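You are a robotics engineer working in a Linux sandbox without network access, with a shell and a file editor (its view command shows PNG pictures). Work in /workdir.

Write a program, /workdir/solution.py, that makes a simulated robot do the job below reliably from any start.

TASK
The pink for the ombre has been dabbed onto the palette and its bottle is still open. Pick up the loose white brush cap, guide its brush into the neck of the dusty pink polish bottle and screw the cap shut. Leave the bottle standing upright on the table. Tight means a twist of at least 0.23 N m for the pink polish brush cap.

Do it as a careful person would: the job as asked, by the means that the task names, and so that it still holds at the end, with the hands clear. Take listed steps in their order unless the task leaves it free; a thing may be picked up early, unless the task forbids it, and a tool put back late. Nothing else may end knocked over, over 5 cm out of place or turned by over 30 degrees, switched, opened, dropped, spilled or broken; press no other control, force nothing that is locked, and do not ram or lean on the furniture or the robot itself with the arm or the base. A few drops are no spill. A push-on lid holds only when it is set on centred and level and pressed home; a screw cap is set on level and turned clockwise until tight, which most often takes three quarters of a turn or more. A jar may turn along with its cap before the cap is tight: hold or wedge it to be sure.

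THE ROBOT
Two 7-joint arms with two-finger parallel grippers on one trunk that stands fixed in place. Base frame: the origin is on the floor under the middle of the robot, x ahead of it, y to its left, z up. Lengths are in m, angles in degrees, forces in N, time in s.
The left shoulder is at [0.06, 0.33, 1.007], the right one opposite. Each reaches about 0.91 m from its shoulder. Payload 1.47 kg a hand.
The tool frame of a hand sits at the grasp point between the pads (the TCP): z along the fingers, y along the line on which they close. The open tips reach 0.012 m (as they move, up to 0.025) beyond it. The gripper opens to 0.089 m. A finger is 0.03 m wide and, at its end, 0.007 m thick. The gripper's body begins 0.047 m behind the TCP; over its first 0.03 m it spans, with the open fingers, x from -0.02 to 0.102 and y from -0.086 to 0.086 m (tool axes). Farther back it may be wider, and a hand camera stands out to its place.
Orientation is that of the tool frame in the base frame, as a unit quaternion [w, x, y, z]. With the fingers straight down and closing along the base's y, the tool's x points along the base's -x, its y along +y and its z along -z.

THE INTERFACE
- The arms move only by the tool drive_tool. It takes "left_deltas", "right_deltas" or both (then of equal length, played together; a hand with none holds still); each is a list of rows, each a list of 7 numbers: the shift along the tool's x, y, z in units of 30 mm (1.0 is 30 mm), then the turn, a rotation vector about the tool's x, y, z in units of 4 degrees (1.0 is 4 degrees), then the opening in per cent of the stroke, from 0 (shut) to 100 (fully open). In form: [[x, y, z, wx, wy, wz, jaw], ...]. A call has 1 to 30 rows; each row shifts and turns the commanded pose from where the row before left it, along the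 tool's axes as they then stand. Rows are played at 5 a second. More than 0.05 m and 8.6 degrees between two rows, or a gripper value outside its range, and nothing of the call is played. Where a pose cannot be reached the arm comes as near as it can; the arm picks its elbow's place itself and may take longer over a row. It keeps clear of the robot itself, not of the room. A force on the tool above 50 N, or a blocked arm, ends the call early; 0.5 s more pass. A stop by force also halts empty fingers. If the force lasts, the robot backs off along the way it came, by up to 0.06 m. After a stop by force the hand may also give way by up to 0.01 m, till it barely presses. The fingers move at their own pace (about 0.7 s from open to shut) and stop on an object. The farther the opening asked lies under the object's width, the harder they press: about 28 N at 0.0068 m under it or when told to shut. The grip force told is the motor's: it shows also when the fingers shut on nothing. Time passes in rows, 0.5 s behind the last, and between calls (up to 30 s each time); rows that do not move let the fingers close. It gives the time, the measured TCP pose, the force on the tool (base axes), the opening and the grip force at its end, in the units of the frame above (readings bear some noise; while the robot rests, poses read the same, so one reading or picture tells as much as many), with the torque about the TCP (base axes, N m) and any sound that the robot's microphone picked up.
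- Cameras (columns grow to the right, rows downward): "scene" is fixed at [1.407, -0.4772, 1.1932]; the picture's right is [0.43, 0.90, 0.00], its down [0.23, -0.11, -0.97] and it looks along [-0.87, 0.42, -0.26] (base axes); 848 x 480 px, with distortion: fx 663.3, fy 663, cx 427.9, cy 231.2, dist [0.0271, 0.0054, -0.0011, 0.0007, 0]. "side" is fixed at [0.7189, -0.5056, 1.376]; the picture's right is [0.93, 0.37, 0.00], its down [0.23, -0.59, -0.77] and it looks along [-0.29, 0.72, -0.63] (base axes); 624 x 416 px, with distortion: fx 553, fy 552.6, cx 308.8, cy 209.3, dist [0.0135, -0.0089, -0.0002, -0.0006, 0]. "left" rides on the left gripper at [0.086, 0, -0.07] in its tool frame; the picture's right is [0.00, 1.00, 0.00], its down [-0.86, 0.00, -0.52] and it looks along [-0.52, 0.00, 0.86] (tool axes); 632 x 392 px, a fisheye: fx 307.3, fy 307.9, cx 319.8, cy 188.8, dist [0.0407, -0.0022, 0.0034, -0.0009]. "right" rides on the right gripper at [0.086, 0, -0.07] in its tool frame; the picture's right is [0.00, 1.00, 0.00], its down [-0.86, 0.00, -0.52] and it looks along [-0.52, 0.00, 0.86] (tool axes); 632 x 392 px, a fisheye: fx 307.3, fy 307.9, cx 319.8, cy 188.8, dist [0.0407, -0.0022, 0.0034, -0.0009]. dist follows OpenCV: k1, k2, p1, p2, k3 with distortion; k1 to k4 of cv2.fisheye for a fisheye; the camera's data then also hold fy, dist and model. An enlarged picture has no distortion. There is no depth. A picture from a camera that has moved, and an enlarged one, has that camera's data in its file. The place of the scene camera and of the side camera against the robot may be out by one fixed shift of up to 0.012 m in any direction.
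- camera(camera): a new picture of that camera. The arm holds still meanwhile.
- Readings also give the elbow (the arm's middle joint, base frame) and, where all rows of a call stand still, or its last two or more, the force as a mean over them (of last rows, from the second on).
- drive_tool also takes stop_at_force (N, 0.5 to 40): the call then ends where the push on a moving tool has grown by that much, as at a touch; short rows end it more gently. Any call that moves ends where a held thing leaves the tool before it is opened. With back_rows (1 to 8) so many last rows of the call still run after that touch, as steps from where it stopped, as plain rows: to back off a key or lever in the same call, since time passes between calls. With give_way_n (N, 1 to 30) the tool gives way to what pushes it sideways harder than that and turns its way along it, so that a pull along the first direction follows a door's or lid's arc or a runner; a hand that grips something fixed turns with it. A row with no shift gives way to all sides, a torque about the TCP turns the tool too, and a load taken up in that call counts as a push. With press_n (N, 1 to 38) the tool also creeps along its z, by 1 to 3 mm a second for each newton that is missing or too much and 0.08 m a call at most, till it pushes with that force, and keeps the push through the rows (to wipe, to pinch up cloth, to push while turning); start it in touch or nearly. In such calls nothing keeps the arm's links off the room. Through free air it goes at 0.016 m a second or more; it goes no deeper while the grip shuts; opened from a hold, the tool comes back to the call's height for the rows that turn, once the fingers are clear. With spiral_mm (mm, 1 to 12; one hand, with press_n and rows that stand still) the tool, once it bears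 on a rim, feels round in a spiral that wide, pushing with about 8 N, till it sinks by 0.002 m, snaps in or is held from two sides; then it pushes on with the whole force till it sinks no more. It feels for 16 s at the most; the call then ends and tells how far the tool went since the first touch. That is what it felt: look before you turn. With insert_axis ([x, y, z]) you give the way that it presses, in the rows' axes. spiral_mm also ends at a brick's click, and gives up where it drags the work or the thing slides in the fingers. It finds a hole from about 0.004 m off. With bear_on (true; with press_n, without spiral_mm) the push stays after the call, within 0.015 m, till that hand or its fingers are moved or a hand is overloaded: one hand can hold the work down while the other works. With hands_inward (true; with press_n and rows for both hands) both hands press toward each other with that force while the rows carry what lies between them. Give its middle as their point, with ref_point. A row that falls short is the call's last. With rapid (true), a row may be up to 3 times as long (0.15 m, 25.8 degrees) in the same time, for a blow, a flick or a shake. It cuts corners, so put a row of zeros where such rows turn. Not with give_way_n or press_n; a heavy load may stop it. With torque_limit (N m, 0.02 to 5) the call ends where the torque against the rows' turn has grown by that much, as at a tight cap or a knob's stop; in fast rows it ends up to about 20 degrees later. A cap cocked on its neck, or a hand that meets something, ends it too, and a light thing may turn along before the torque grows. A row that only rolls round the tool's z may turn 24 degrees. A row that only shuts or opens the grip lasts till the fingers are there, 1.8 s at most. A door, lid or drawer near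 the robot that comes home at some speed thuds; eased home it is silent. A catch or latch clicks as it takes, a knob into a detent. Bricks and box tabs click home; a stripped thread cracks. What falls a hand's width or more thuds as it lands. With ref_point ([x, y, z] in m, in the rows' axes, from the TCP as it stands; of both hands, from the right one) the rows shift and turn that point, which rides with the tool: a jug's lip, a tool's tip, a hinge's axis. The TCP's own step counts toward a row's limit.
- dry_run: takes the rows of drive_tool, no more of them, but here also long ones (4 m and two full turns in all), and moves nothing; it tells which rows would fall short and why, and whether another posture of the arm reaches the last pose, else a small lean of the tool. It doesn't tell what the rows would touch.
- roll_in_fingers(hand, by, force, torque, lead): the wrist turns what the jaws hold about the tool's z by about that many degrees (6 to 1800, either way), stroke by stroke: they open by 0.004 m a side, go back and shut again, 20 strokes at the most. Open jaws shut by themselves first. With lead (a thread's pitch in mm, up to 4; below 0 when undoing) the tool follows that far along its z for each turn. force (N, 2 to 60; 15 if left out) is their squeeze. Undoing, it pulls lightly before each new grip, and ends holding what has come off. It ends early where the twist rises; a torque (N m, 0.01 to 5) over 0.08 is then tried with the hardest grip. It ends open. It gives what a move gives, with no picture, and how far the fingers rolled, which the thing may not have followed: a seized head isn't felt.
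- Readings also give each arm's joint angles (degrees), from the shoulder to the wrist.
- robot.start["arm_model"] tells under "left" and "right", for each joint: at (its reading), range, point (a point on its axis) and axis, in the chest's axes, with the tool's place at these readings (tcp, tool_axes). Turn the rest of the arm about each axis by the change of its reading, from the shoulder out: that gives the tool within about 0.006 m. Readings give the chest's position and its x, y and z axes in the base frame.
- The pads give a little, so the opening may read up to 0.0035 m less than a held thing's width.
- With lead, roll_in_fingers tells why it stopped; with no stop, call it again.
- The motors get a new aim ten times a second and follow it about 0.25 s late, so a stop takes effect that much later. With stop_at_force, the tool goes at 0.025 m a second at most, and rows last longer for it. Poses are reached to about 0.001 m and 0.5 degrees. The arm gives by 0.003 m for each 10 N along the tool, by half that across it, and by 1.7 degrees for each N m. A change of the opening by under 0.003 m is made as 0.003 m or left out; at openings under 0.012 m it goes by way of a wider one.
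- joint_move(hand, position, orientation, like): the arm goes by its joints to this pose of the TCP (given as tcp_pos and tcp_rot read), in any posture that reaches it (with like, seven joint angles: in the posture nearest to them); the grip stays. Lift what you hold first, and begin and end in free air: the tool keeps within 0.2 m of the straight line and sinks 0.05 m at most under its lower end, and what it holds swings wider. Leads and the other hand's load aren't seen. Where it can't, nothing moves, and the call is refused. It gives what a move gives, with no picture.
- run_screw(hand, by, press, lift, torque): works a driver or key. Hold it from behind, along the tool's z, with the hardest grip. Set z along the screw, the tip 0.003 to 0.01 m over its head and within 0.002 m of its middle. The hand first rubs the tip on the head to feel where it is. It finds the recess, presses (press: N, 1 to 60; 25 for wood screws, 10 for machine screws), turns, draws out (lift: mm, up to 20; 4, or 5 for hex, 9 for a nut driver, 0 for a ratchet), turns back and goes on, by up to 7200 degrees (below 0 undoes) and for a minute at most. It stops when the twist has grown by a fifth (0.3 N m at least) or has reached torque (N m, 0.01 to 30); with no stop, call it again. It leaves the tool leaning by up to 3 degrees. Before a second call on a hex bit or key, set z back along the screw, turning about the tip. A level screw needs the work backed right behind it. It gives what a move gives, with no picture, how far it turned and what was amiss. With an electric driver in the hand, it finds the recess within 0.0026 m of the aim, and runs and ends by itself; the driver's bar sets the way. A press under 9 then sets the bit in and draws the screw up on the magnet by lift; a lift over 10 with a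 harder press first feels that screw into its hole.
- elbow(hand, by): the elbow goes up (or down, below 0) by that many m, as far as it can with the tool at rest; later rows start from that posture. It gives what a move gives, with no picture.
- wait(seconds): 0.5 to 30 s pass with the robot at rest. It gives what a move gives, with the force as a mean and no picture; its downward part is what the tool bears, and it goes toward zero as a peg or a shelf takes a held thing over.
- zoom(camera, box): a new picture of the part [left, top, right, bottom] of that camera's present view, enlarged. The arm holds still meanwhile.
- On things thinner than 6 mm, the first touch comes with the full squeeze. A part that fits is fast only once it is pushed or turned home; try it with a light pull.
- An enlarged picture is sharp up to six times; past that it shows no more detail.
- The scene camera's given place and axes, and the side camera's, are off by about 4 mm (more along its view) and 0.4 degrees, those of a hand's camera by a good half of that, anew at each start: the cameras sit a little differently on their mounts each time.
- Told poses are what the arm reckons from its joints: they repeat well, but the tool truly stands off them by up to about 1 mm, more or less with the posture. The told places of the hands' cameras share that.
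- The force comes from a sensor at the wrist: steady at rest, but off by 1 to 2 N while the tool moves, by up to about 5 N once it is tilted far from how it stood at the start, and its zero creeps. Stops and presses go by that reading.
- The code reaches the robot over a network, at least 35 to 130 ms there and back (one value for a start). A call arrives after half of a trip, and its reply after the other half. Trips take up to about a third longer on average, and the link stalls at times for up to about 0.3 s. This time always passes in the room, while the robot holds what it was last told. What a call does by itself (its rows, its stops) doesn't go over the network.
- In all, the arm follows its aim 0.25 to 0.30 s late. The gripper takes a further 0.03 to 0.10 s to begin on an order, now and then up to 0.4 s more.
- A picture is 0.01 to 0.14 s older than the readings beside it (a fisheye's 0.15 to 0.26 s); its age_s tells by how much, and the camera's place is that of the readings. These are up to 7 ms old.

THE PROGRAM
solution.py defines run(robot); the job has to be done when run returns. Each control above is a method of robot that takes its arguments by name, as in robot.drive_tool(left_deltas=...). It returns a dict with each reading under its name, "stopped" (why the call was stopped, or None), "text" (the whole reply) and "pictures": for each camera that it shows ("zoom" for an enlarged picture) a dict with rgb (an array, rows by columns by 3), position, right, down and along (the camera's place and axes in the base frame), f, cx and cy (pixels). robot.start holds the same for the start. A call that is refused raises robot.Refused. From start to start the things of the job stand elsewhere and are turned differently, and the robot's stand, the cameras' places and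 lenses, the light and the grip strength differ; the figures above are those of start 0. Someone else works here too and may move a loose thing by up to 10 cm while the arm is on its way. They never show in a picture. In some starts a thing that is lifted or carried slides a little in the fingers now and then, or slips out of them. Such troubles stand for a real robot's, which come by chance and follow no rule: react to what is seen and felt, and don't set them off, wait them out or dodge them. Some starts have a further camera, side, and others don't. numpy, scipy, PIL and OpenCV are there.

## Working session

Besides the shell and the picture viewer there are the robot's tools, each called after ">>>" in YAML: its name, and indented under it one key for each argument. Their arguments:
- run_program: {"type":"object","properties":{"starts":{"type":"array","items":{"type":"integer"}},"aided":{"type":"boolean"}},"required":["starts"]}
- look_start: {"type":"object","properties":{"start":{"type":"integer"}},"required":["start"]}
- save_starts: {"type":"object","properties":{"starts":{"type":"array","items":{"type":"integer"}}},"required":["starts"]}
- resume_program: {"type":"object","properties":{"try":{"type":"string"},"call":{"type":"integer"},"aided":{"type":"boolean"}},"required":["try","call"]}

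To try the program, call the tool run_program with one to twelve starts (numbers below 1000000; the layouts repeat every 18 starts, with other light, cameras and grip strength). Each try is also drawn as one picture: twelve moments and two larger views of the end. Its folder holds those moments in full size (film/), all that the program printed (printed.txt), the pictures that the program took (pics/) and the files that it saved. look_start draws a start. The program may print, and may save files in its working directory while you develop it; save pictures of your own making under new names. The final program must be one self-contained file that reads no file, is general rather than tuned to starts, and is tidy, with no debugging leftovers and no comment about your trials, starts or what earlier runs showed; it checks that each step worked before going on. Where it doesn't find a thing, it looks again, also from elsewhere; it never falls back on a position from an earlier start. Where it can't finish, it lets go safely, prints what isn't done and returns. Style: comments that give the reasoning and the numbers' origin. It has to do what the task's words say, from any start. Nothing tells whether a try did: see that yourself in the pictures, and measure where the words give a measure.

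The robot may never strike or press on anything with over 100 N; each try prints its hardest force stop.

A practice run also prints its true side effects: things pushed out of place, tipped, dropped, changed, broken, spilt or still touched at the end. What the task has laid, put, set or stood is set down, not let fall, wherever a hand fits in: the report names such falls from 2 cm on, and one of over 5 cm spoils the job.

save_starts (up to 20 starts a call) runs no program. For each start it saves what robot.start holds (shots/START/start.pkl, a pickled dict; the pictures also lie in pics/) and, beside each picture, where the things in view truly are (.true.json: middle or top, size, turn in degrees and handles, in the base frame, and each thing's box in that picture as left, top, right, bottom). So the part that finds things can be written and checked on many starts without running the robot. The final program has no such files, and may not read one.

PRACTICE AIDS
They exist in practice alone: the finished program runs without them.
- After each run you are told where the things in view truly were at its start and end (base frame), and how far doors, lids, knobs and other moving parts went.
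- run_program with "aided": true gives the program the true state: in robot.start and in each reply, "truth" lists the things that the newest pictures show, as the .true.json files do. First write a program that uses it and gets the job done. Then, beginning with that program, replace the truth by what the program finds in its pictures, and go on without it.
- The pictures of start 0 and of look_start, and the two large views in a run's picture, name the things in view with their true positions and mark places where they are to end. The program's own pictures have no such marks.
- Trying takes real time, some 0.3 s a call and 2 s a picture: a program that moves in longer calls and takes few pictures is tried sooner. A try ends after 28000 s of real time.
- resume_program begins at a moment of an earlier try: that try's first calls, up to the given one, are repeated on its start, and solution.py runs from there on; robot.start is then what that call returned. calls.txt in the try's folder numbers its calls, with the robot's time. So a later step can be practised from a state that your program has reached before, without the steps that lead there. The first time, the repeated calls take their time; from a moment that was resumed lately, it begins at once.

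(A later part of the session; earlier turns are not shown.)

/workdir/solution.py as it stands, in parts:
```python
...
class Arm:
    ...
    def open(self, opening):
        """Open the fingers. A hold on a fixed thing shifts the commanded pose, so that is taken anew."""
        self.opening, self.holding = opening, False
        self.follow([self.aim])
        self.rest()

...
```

View /tmp/m.png

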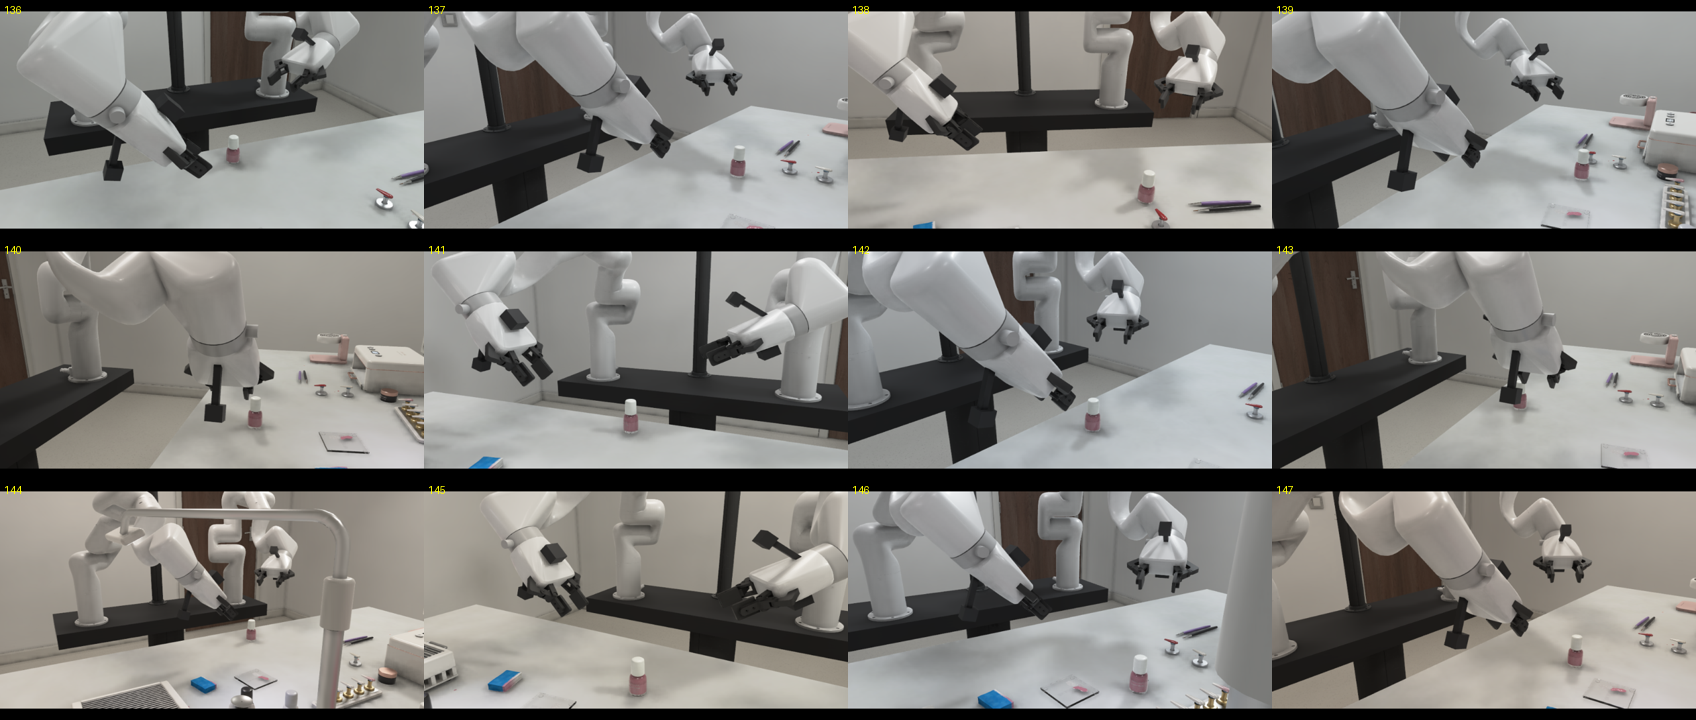

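View /workdir/runs/050_start140/film.png

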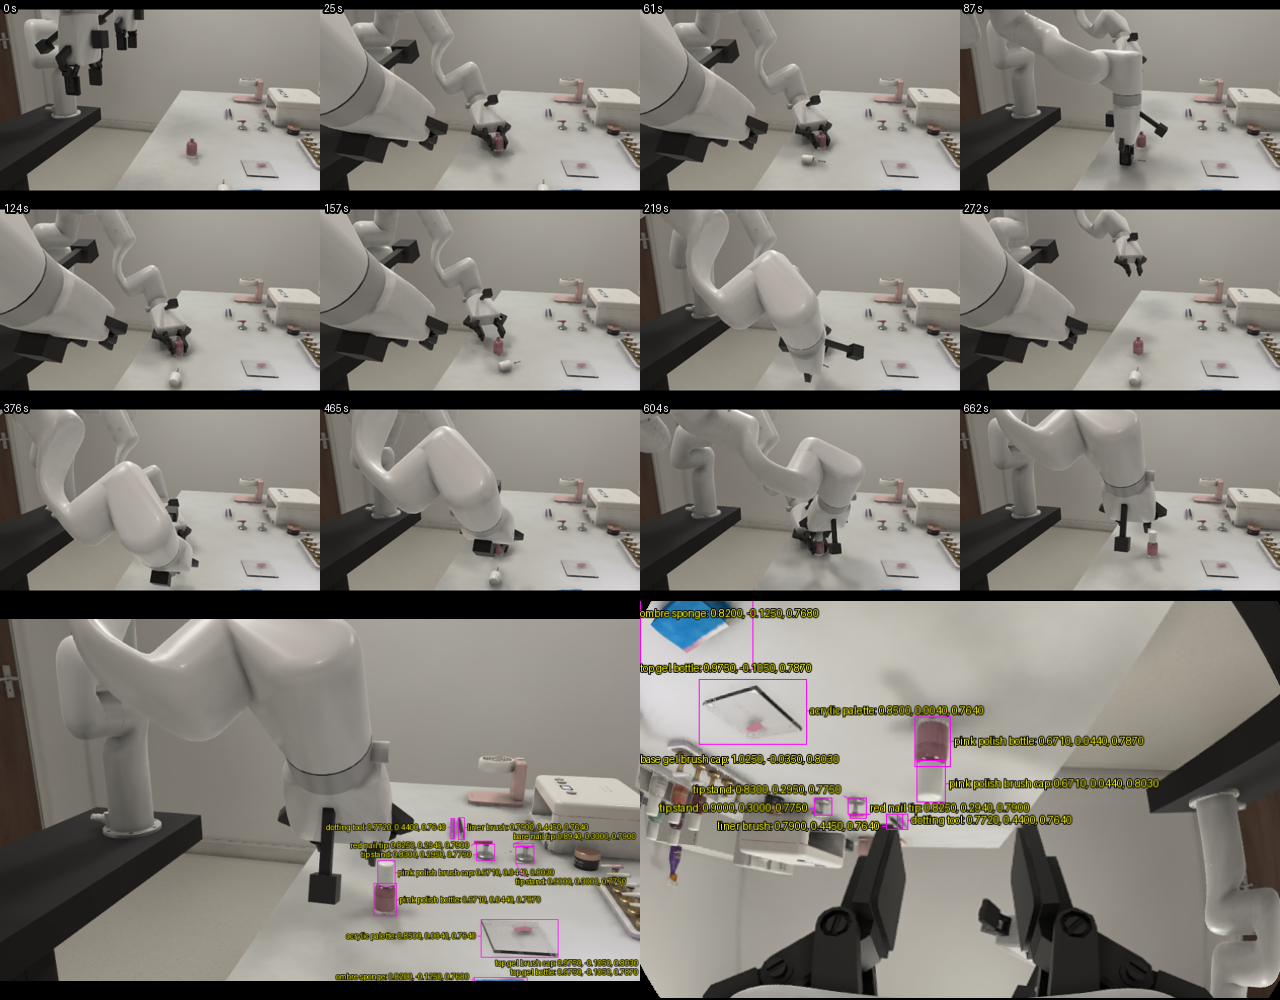

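```bash
cd /workdir && cmp solution.py dev/solution_050.py && echo same && wc -l solution.py && python3 -m py_compile solution.py && grep -nE "open\(|pickle|truth|imread|imwrite|np\.load|\.save\(" solution.py; ls -d runs/050_* ; ls runs/050_start142; cat runs/050_start142/printed.txt; cut -c1-170 runs/050_start142/calls.txt | head -70
```

```text
same
1202 solution.py
537:    def open(self, opening):
702:            self.left.open(self.HOLD_OPENING)
714:        left.open(self.HOLD_OPENING)
734:            left.open(self.HOLD_OPENING)
815:        arm.open(self.CAP_OPENING)
907:        arm.open(arm.read("gripper_width") + 0.0125)
1031:            self.right.open(self.CAP_OPENING)
1032:            self.left.open(self.HOLD_OPENING)
1041:        right.open(0.05)  # it may lean
1081:        right.open(self.CAP_OPENING)
1122:        right.open(0.045)
1190:                    arm.open(max(arm.opening, self.CAP_OPENING))
runs/050_start136
runs/050_start137
runs/050_start138
runs/050_start139
runs/050_start140
runs/050_start141
runs/050_start142
runs/050_start143
runs/050_start144
runs/050_start145
runs/050_start146
runs/050_start147
calls.txt
film
film.png
pics
printed.txt
solution.py
Done: the cap is tight and the bottle stands upright.
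1 3.0 s joint_move
2 4.9 s drive_tool
3 5.6 s drive_tool
4 8.0 s joint_move
5 9.2 s drive_tool
6 9.9 s drive_tool
7 12.9 s drive_tool
8 12.9 s zoom
9 14.6 s drive_tool
10 14.6 s zoom
11 15.4 s drive_tool
12 19.5 s drive_tool
13 20.3 s drive_tool
14 20.3 s zoom
15 21.1 s drive_tool
16 22.8 s drive_tool
17 23.8 s drive_tool
18 24.5 s joint_move
19 25.3 s drive_tool
20 26.1 s drive_tool
21 26.1 s zoom
22 26.2 s dry_run
23 29.1 s drive_tool
24 29.2 s zoom
25 30.4 s drive_tool
26 30.5 s zoom
27 31.4 s drive_tool
28 33.6 s drive_tool
29 34.8 s drive_tool
30 35.7 s drive_tool
31 36.9 s drive_tool
32 37.8 s drive_tool
33 39.2 s drive_tool
34 41.0 s drive_tool
35 42.2 s joint_move
36 43.0 s drive_tool
37 43.7 s drive_tool
38 43.7 s zoom
39 43.8 s dry_run
40 46.6 s drive_tool
41 46.6 s zoom
42 47.8 s drive_tool
43 47.9 s zoom
44 48.7 s drive_tool
45 50.9 s drive_tool
46 51.8 s drive_tool
47 52.8 s drive_tool
48 53.9 s drive_tool
49 57.1 s drive_tool
50 60.3 s drive_tool
51 60.3 s zoom
52 62.3 s drive_tool
53 63.1 s drive_tool
54 63.1 s zoom
55 63.2 s zoom
56 64.8 s drive_tool
57 65.6 s drive_tool
58 65.6 s zoom
59 65.7 s zoom
60 67.3 s drive_tool
61 68.0 s drive_tool
62 68.1 s zoom
63 68.2 s zoom
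64 69.4 s drive_tool
65 70.1 s drive_tool
66 70.9 s drive_tool
67 71.7 s drive_tool
68 74.2 s drive_tool
69 76.7 s drive_tool
70 81.1 s drive_tool
```

View /workdir/runs/050_start142/film.png

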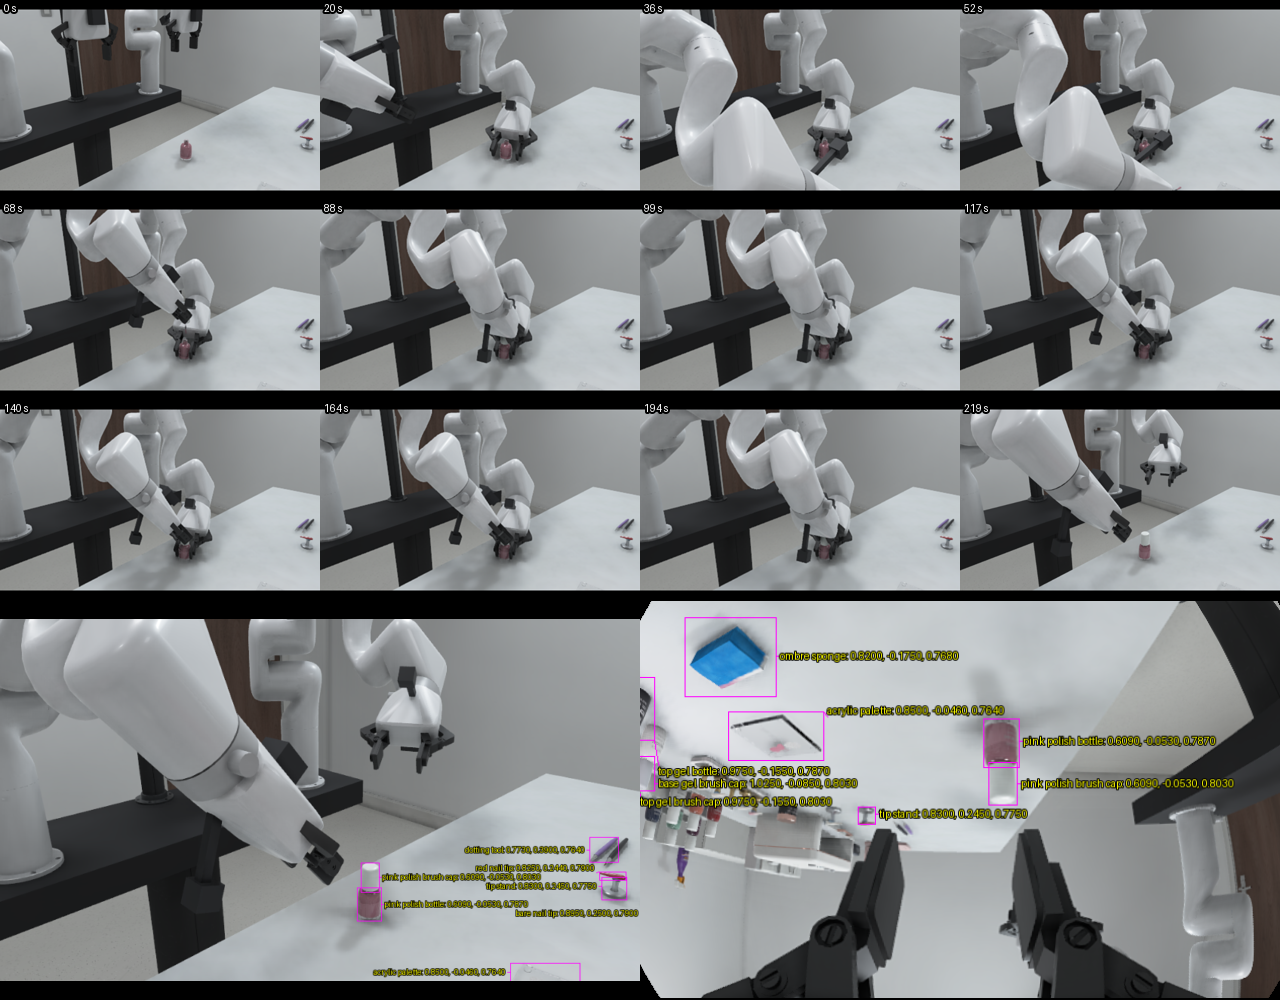

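```bash
cd /workdir && ls runs/050_start142/pics | head -40; sed -n 806,935p solution.py
```

```text
000_left.json
000_left.png
000_right.json
000_right.png
000_scene.json
000_scene.png
000_side.json
000_side.png
010_zoom.json
010_zoom.png
012_zoom.json
012_zoom.png
017_zoom.json
017_zoom.png
025_zoom.json
025_zoom.png
028_zoom.json
028_zoom.png
031_zoom.json
031_zoom.png
045_zoom.json
045_zoom.png
049_zoom.json
049_zoom.png
051_zoom.json
051_zoom.png
061_zoom.json
061_zoom.png
065_zoom.json
065_zoom.png
066_zoom.json
066_zoom.png
069_zoom.json
069_zoom.png
070_zoom.json
070_zoom.png
074_zoom.json
074_zoom.png
075_zoom.json
075_zoom.png
            (tip, way), self.cap_hint = self.cap, self.cap_middle()
            self.cap = loose_cap_in(arm.look_at(tip - 0.03 * way, radius), self.table)
            if self.cap is None or np.linalg.norm(self.cap[0] - tip) > allowed or self.cap[1] @ way < 0.95:
                arm.shift((0.1 - above) * UP)
                return False
        arm.go(*pose(0.03))
        arm.feel(pose(0)[0])
        if np.linalg.norm(arm.pose[0] - pose(0)[0]) < 0.005 and arm.shut(2 * CAP_RADIUS):
            return True
        arm.open(self.CAP_OPENING)
        arm.shift(0.1 * UP)
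        return False

    def hanging_grasp(self):
        """The right hand's grasp from which the brush can be hung, clear of the left hand, or None."""
        middle, heading = self.cap_middle(), heading_of(self.cap[1])
        clear = middle[1] < self.work_place()[1] - 0.055 and flat_distance(middle, self.foot) > 0.09
        if (clear and not self.cap_stands() and 50 < heading < 125
                and self.right.reaches(*(self.grasp_pose(middle, heading, PICK_DIP, above=h) for h in (0.09, 0)))):
            return Grasp(self.right, heading, PICK_DIP)
        return None

    def laying_place(self):
        """A place to the bottle's right, at which the cap is easily taken and far from the table's edge."""
        return np.array([WORK_SPOT[0] + 0.015, min(self.foot[1], self.work_place()[1]) - 0.15, self.table])

    def laying_poses(self, grasp, final):
        """From over the cap, turning in two halves to the final heading, to over the laying place.

        A cap that falls rolls on, so it goes just over the sponge's 16 mm unless the bottle is in the
        way. A standing one is tipped by 55 degrees; from about 30 on it lies down when let go.
        """
        start, end = self.cap_middle(), self.laying_place()
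        passing = min(flat_distance(point, self.foot) for point in np.linspace(start, end, 15))
        above = 0.025 if passing > 0.08 else 0.07
        tipping = 55 if self.cap_stands() else 0
        return [self.grasp_pose(start + part * (end - start), grasp.heading + part * (final - grasp.heading),
                                grasp.dip + part * tipping, (1 - part) * grasp.lean, above)
                for part in (0, 0.5, 1)]

    def tipping_grasps(self):
        """Grasps of a standing cap, each with its final heading. Best is the bottle ahead, clear of the gripper."""
        middle = self.cap_middle()
        for turn, turning, arm in product((0, 40, -40, 80, -80, 120, -120, 180), (True, False),
                                          (self.right, self.left)):
            slant = wrapped(heading_of(self.foot - middle) + turn - arm.bearing(middle))
            grasp = Grasp(arm, arm.bearing(middle) + slant, PICK_DIP)
            final = 90 if turning else grasp.heading
            if abs(slant) <= 100 and arm.reaches(self.grasp_pose(middle, grasp.heading, grasp.dip),
                                                 *self.laying_poses(grasp, final)):
                yield grasp, final

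    def laying_grasps(self):
        """Grasps of either hand that bring the cap to the laying place, each with its final heading.

        Best are those from straight above that can also turn the brush to the left. Failing
        that the cap is only brought nearer, and turned in the next round. A lean of 14 degrees
        gives 5 cm more reach and still has the pads 4 mm past the cap's middle; a skew of 25
        gives another 6 cm. Both bring the wrist nearer to the shoulder.
        """
        middle = self.cap_middle()
        for (lean, skew), turning, dip, arm, sense in product(((0, 0), (14, 0), (14, 25)), (True, False),
                                                              (90, 70, 55, 40), (self.right, self.left), (1, -1)):
            slant = wrapped(heading_of(sense * self.cap[1]) - arm.bearing(middle))
            lean, skew = -np.sign(slant) * lean, -np.clip(slant, -skew, skew)
            grasp = Grasp(arm, arm.bearing(middle) + slant + skew, dip, sense, lean, skew)
            final = 90 * sense if turning else grasp.heading
            if abs(slant) <= 100 and arm.reaches(self.grasp_pose(middle, grasp.heading, dip, lean),
                                                 *self.laying_poses(grasp, final)):
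                yield grasp, final

    def lay_cap_handy(self, failures):
        """Bring an awkwardly lying cap to the laying place, brush to the left. Tells whether it was moved."""
        room = 0.045 if self.cap_stands() else 0.075  # for the fingers' tips, or for their links
        if flat_distance(self.cap_middle(), self.foot) < room:
            y = self.cap_middle()[1]  # along the table's edge, never toward it
            self.hold_bottle(np.array([self.foot[0], y + np.copysign(0.1, self.foot[1] + 0.01 - y)]))
        self.leave_bottle()
        self.park(self.left)
        self.park(self.right)
        choices = list(islice(self.tipping_grasps() if self.cap_stands() else self.laying_grasps(), failures + 1))
        if not choices:
            raise Trouble("the brush cap lies out of reach")
        grasp, final = choices[-1]
        # Past a straight wrist the arm may arrive in another posture than foreseen, so ask again.
        moved = self.grab_cap(grasp) and grasp.arm.reaches(*self.laying_poses(grasp, final))
        if moved:
            for pose in self.laying_poses(grasp, final):
                grasp.arm.go(*pose, step=0.02, turn=6)
            way = grasp.sense * level(final)
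            self.cap = self.laying_place() + CAP_RADIUS * UP + self.CAP_GRIP * way, way
        if grasp.arm.holding:
            self.set_down(grasp.arm)
        self.park(grasp.arm)
        return moved

    def set_down(self, arm):
        """Lower what a hand holds till it touches, let go and raise the hand."""
        for _ in range(2):  # the force reads a little off in motion, so the first stop may be false
            if arm.pose[0][2] > self.table + 0.032:  # at rest, any grasp has the TCP under that
                arm.feel(np.append(arm.aim[0][:2], self.table + 0.02))
        arm.open(arm.read("gripper_width") + 0.0125)
        arm.shift(0.1 * UP)

    def take_cap(self):
        """Get the cap into the right hand with its brush hanging down, and the bottle into the left."""
        right, failures = self.right, 0
        for _ in range(10):
            self.cap = self.cap or self.search_cap()
            grasp = self.hanging_grasp()
            if failures >= 2 or grasp is None:
                failures = 0 if self.lay_cap_handy(failures // 2) else failures + 1
                continue
            self.hold_bottle()
            if not self.grab_cap(grasp):
                failures += 1
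                continue
            position, rotation = right.pose
            way = level(heading_of(rotation[:, 2]))
            self.brush = (self.cap_middle() + self.CAP_GRIP * way - position) @ rotation * [1, 0, 1], way @ rotation
            right.shift(0.035 * UP, step=0.012)
            self.roll_hand(camera_up=False)
            return
        raise Trouble("the right hand did not get hold of the cap")

    def roll_hand(self, camera_up):
        """Roll the right hand by half a turn, in the sense its last joint allows.

        It stays so low that brush and gripper clear the table by 25 mm: a cap that falls rolls on.
        """
```

```bash
cd /workdir && python3 -c "
from PIL import Image
ims=[Image.open(f'runs/050_start142/pics/{n}_zoom.png').convert('RGB').resize((420,420)) for n in ('025','028','031','045','049','051')]
m=Image.new('RGB',(1260,840))
for i,im in enumerate(ims): m.paste(im,((i%3)*420,(i//3)*420))
m.save('dev/check142.png')"; sed -n 785,806p solution.py; sed -n 520,575p solution.py
```

```text
    def grasp_pose(self, middle, heading, dip, lean=0.0, above=0.0):
        """The pads' low corners go 2 mm over the table; the steeper the hand, the farther back they lie."""
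        tilt = turned(level(heading), lean)
        rotation = tilt @ attitude(heading, dip)
        depth = CAP_RADIUS - 0.002 - (self.CAP_OPENING / 2 + FINGER_THICKNESS) * abs(np.sin(np.radians(lean)))
        corner = (np.append(middle[:2], self.table + CAP_RADIUS + above) - depth * tilt @ UP
                  - HALF_FINGER * (dip - 45) / 45 * level(heading))
        return corner - rotation @ low_corner(2 * CAP_RADIUS), rotation

    def grab_cap(self, grasp):
        """Take the loose cap, looking twice on the way down. Tells whether the hand holds it."""
        arm = grasp.arm

        def pose(above):
            heading = grasp.heading if self.cap_stands() else heading_of(grasp.sense * self.cap[1]) + grasp.skew
            return self.grasp_pose(self.cap_middle(), heading, grasp.dip, grasp.lean, above)

        arm.opening = self.CAP_OPENING + 2 * HALF_FINGER * abs(np.sin(np.radians(grasp.skew)))
        for above, radius, allowed in ((0.09, 0.08, 0.03), (0.04, 0.045, 0.008)):
            arm.go(*pose(above))
            (tip, way), self.cap_hint = self.cap, self.cap_middle()
    def settle(self, position):
        """Poses are reached to a millimetre but read to a tenth, so correct by the reading."""
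        for _ in range(3):
            error = position - self.pose[0]
            if np.linalg.norm(error) < 0.0004:
                break
            self.shift(0.7 * error)

    def swing(self, pivot, degrees, rise=0.0, turn=4):
        """Turn the hand about the upright line through a point."""
        at, axes = self.aim
        count = int(np.ceil(abs(degrees) / turn))
        spins = [(turned(UP, degrees * part), rise * part) for part in np.arange(1, count + 1) / count]
        stopped = self.follow([(pivot + spin @ (at - pivot) + lift * UP, spin @ axes) for spin, lift in spins])
        if stopped:
            raise Trouble(f"the {self.side} hand could not turn ({stopped})")

    def open(self, opening):
        """Open the fingers. A hold on a fixed thing shifts the commanded pose, so that is taken anew."""
        self.opening, self.holding = opening, False
        self.follow([self.aim])
        self.rest()

    def shut(self, width):
        """Shut the fingers; tells whether they came to rest on a thing of that width."""
        self.opening = 0.0
        self.follow([self.aim])
        self.follow([self.aim] * 2)
        self.holding = abs(self.read("gripper_width") - width) < 0.0045
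        return self.holding

    def rest(self):
        """Stand still in free air, where the measured pose is the commanded one, and take that anew."""
        self.follow([self.aim])
        self.aim = self.pose

    def twist_about(self, pivot):
        """The moment on the tool about the upright line through a point."""
        return (self.read("moment") + np.cross(self.pose[0] - pivot, self.read("ft_force")))[2]

    def pixel_of(self, point):
        position, rotation = self.pose
        self.lens.position, self.lens.axes = position + rotation @ self.mount[0], self.mount[1] @ rotation.T
        return self.lens.project(point)[0]

    def zoom(self, middle, half):
        """An enlarged square of the camera's view, kept inside of its frame."""
        half = int(min(half, self.lens.size[1] / 2 - 1))
        x, y = (int(v) for v in np.clip(middle, half, self.lens.size - half - 1))
        reply = self.robot.zoom(camera=self.side, box=[x - half, y - half, x + half, y + half])
        return View(reply["pictures"]["zoom"])

    def look_at(self, point, radius):
        """An enlarged picture of what lies within a radius of the point."""
        middle = self.pixel_of(point)
        half = self.lens.focal[0] * np.arctan(radius / np.linalg.norm(point - self.lens.position))
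```

View /workdir/dev/check142.png

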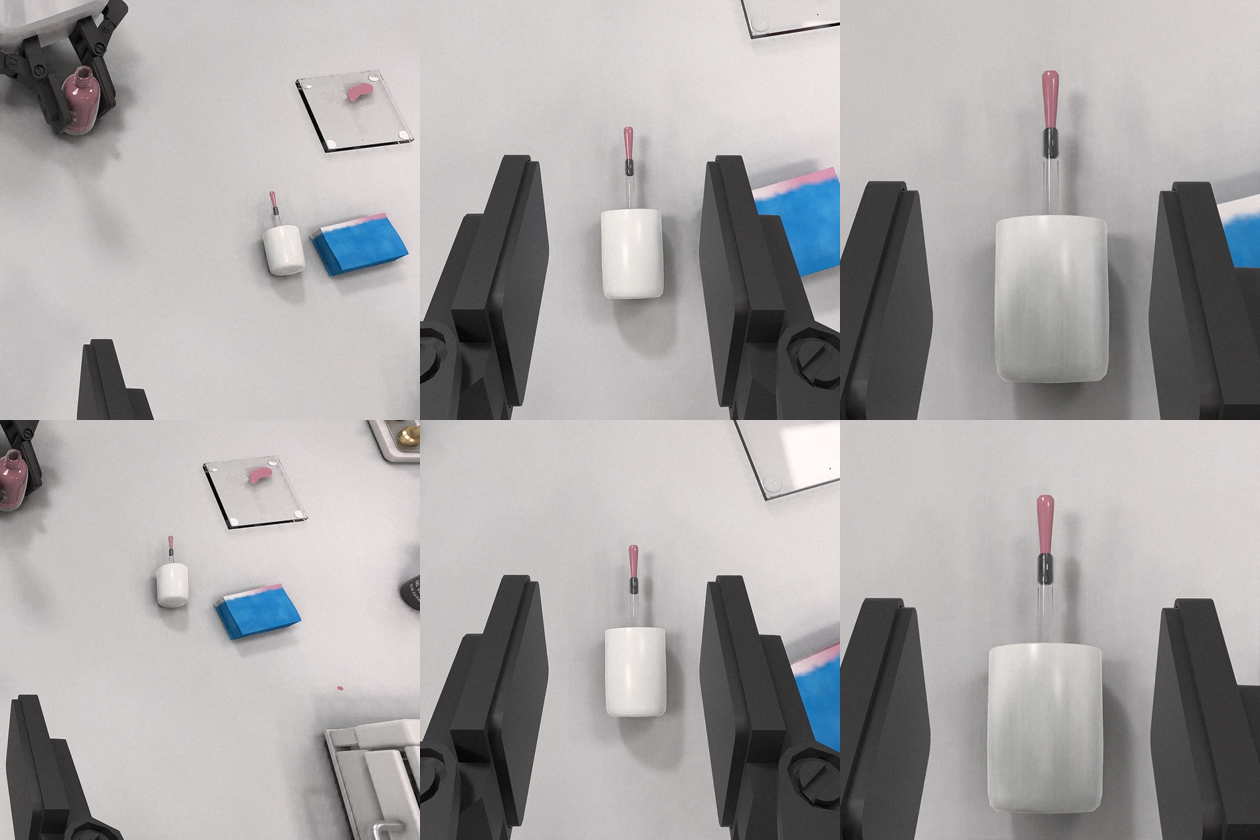

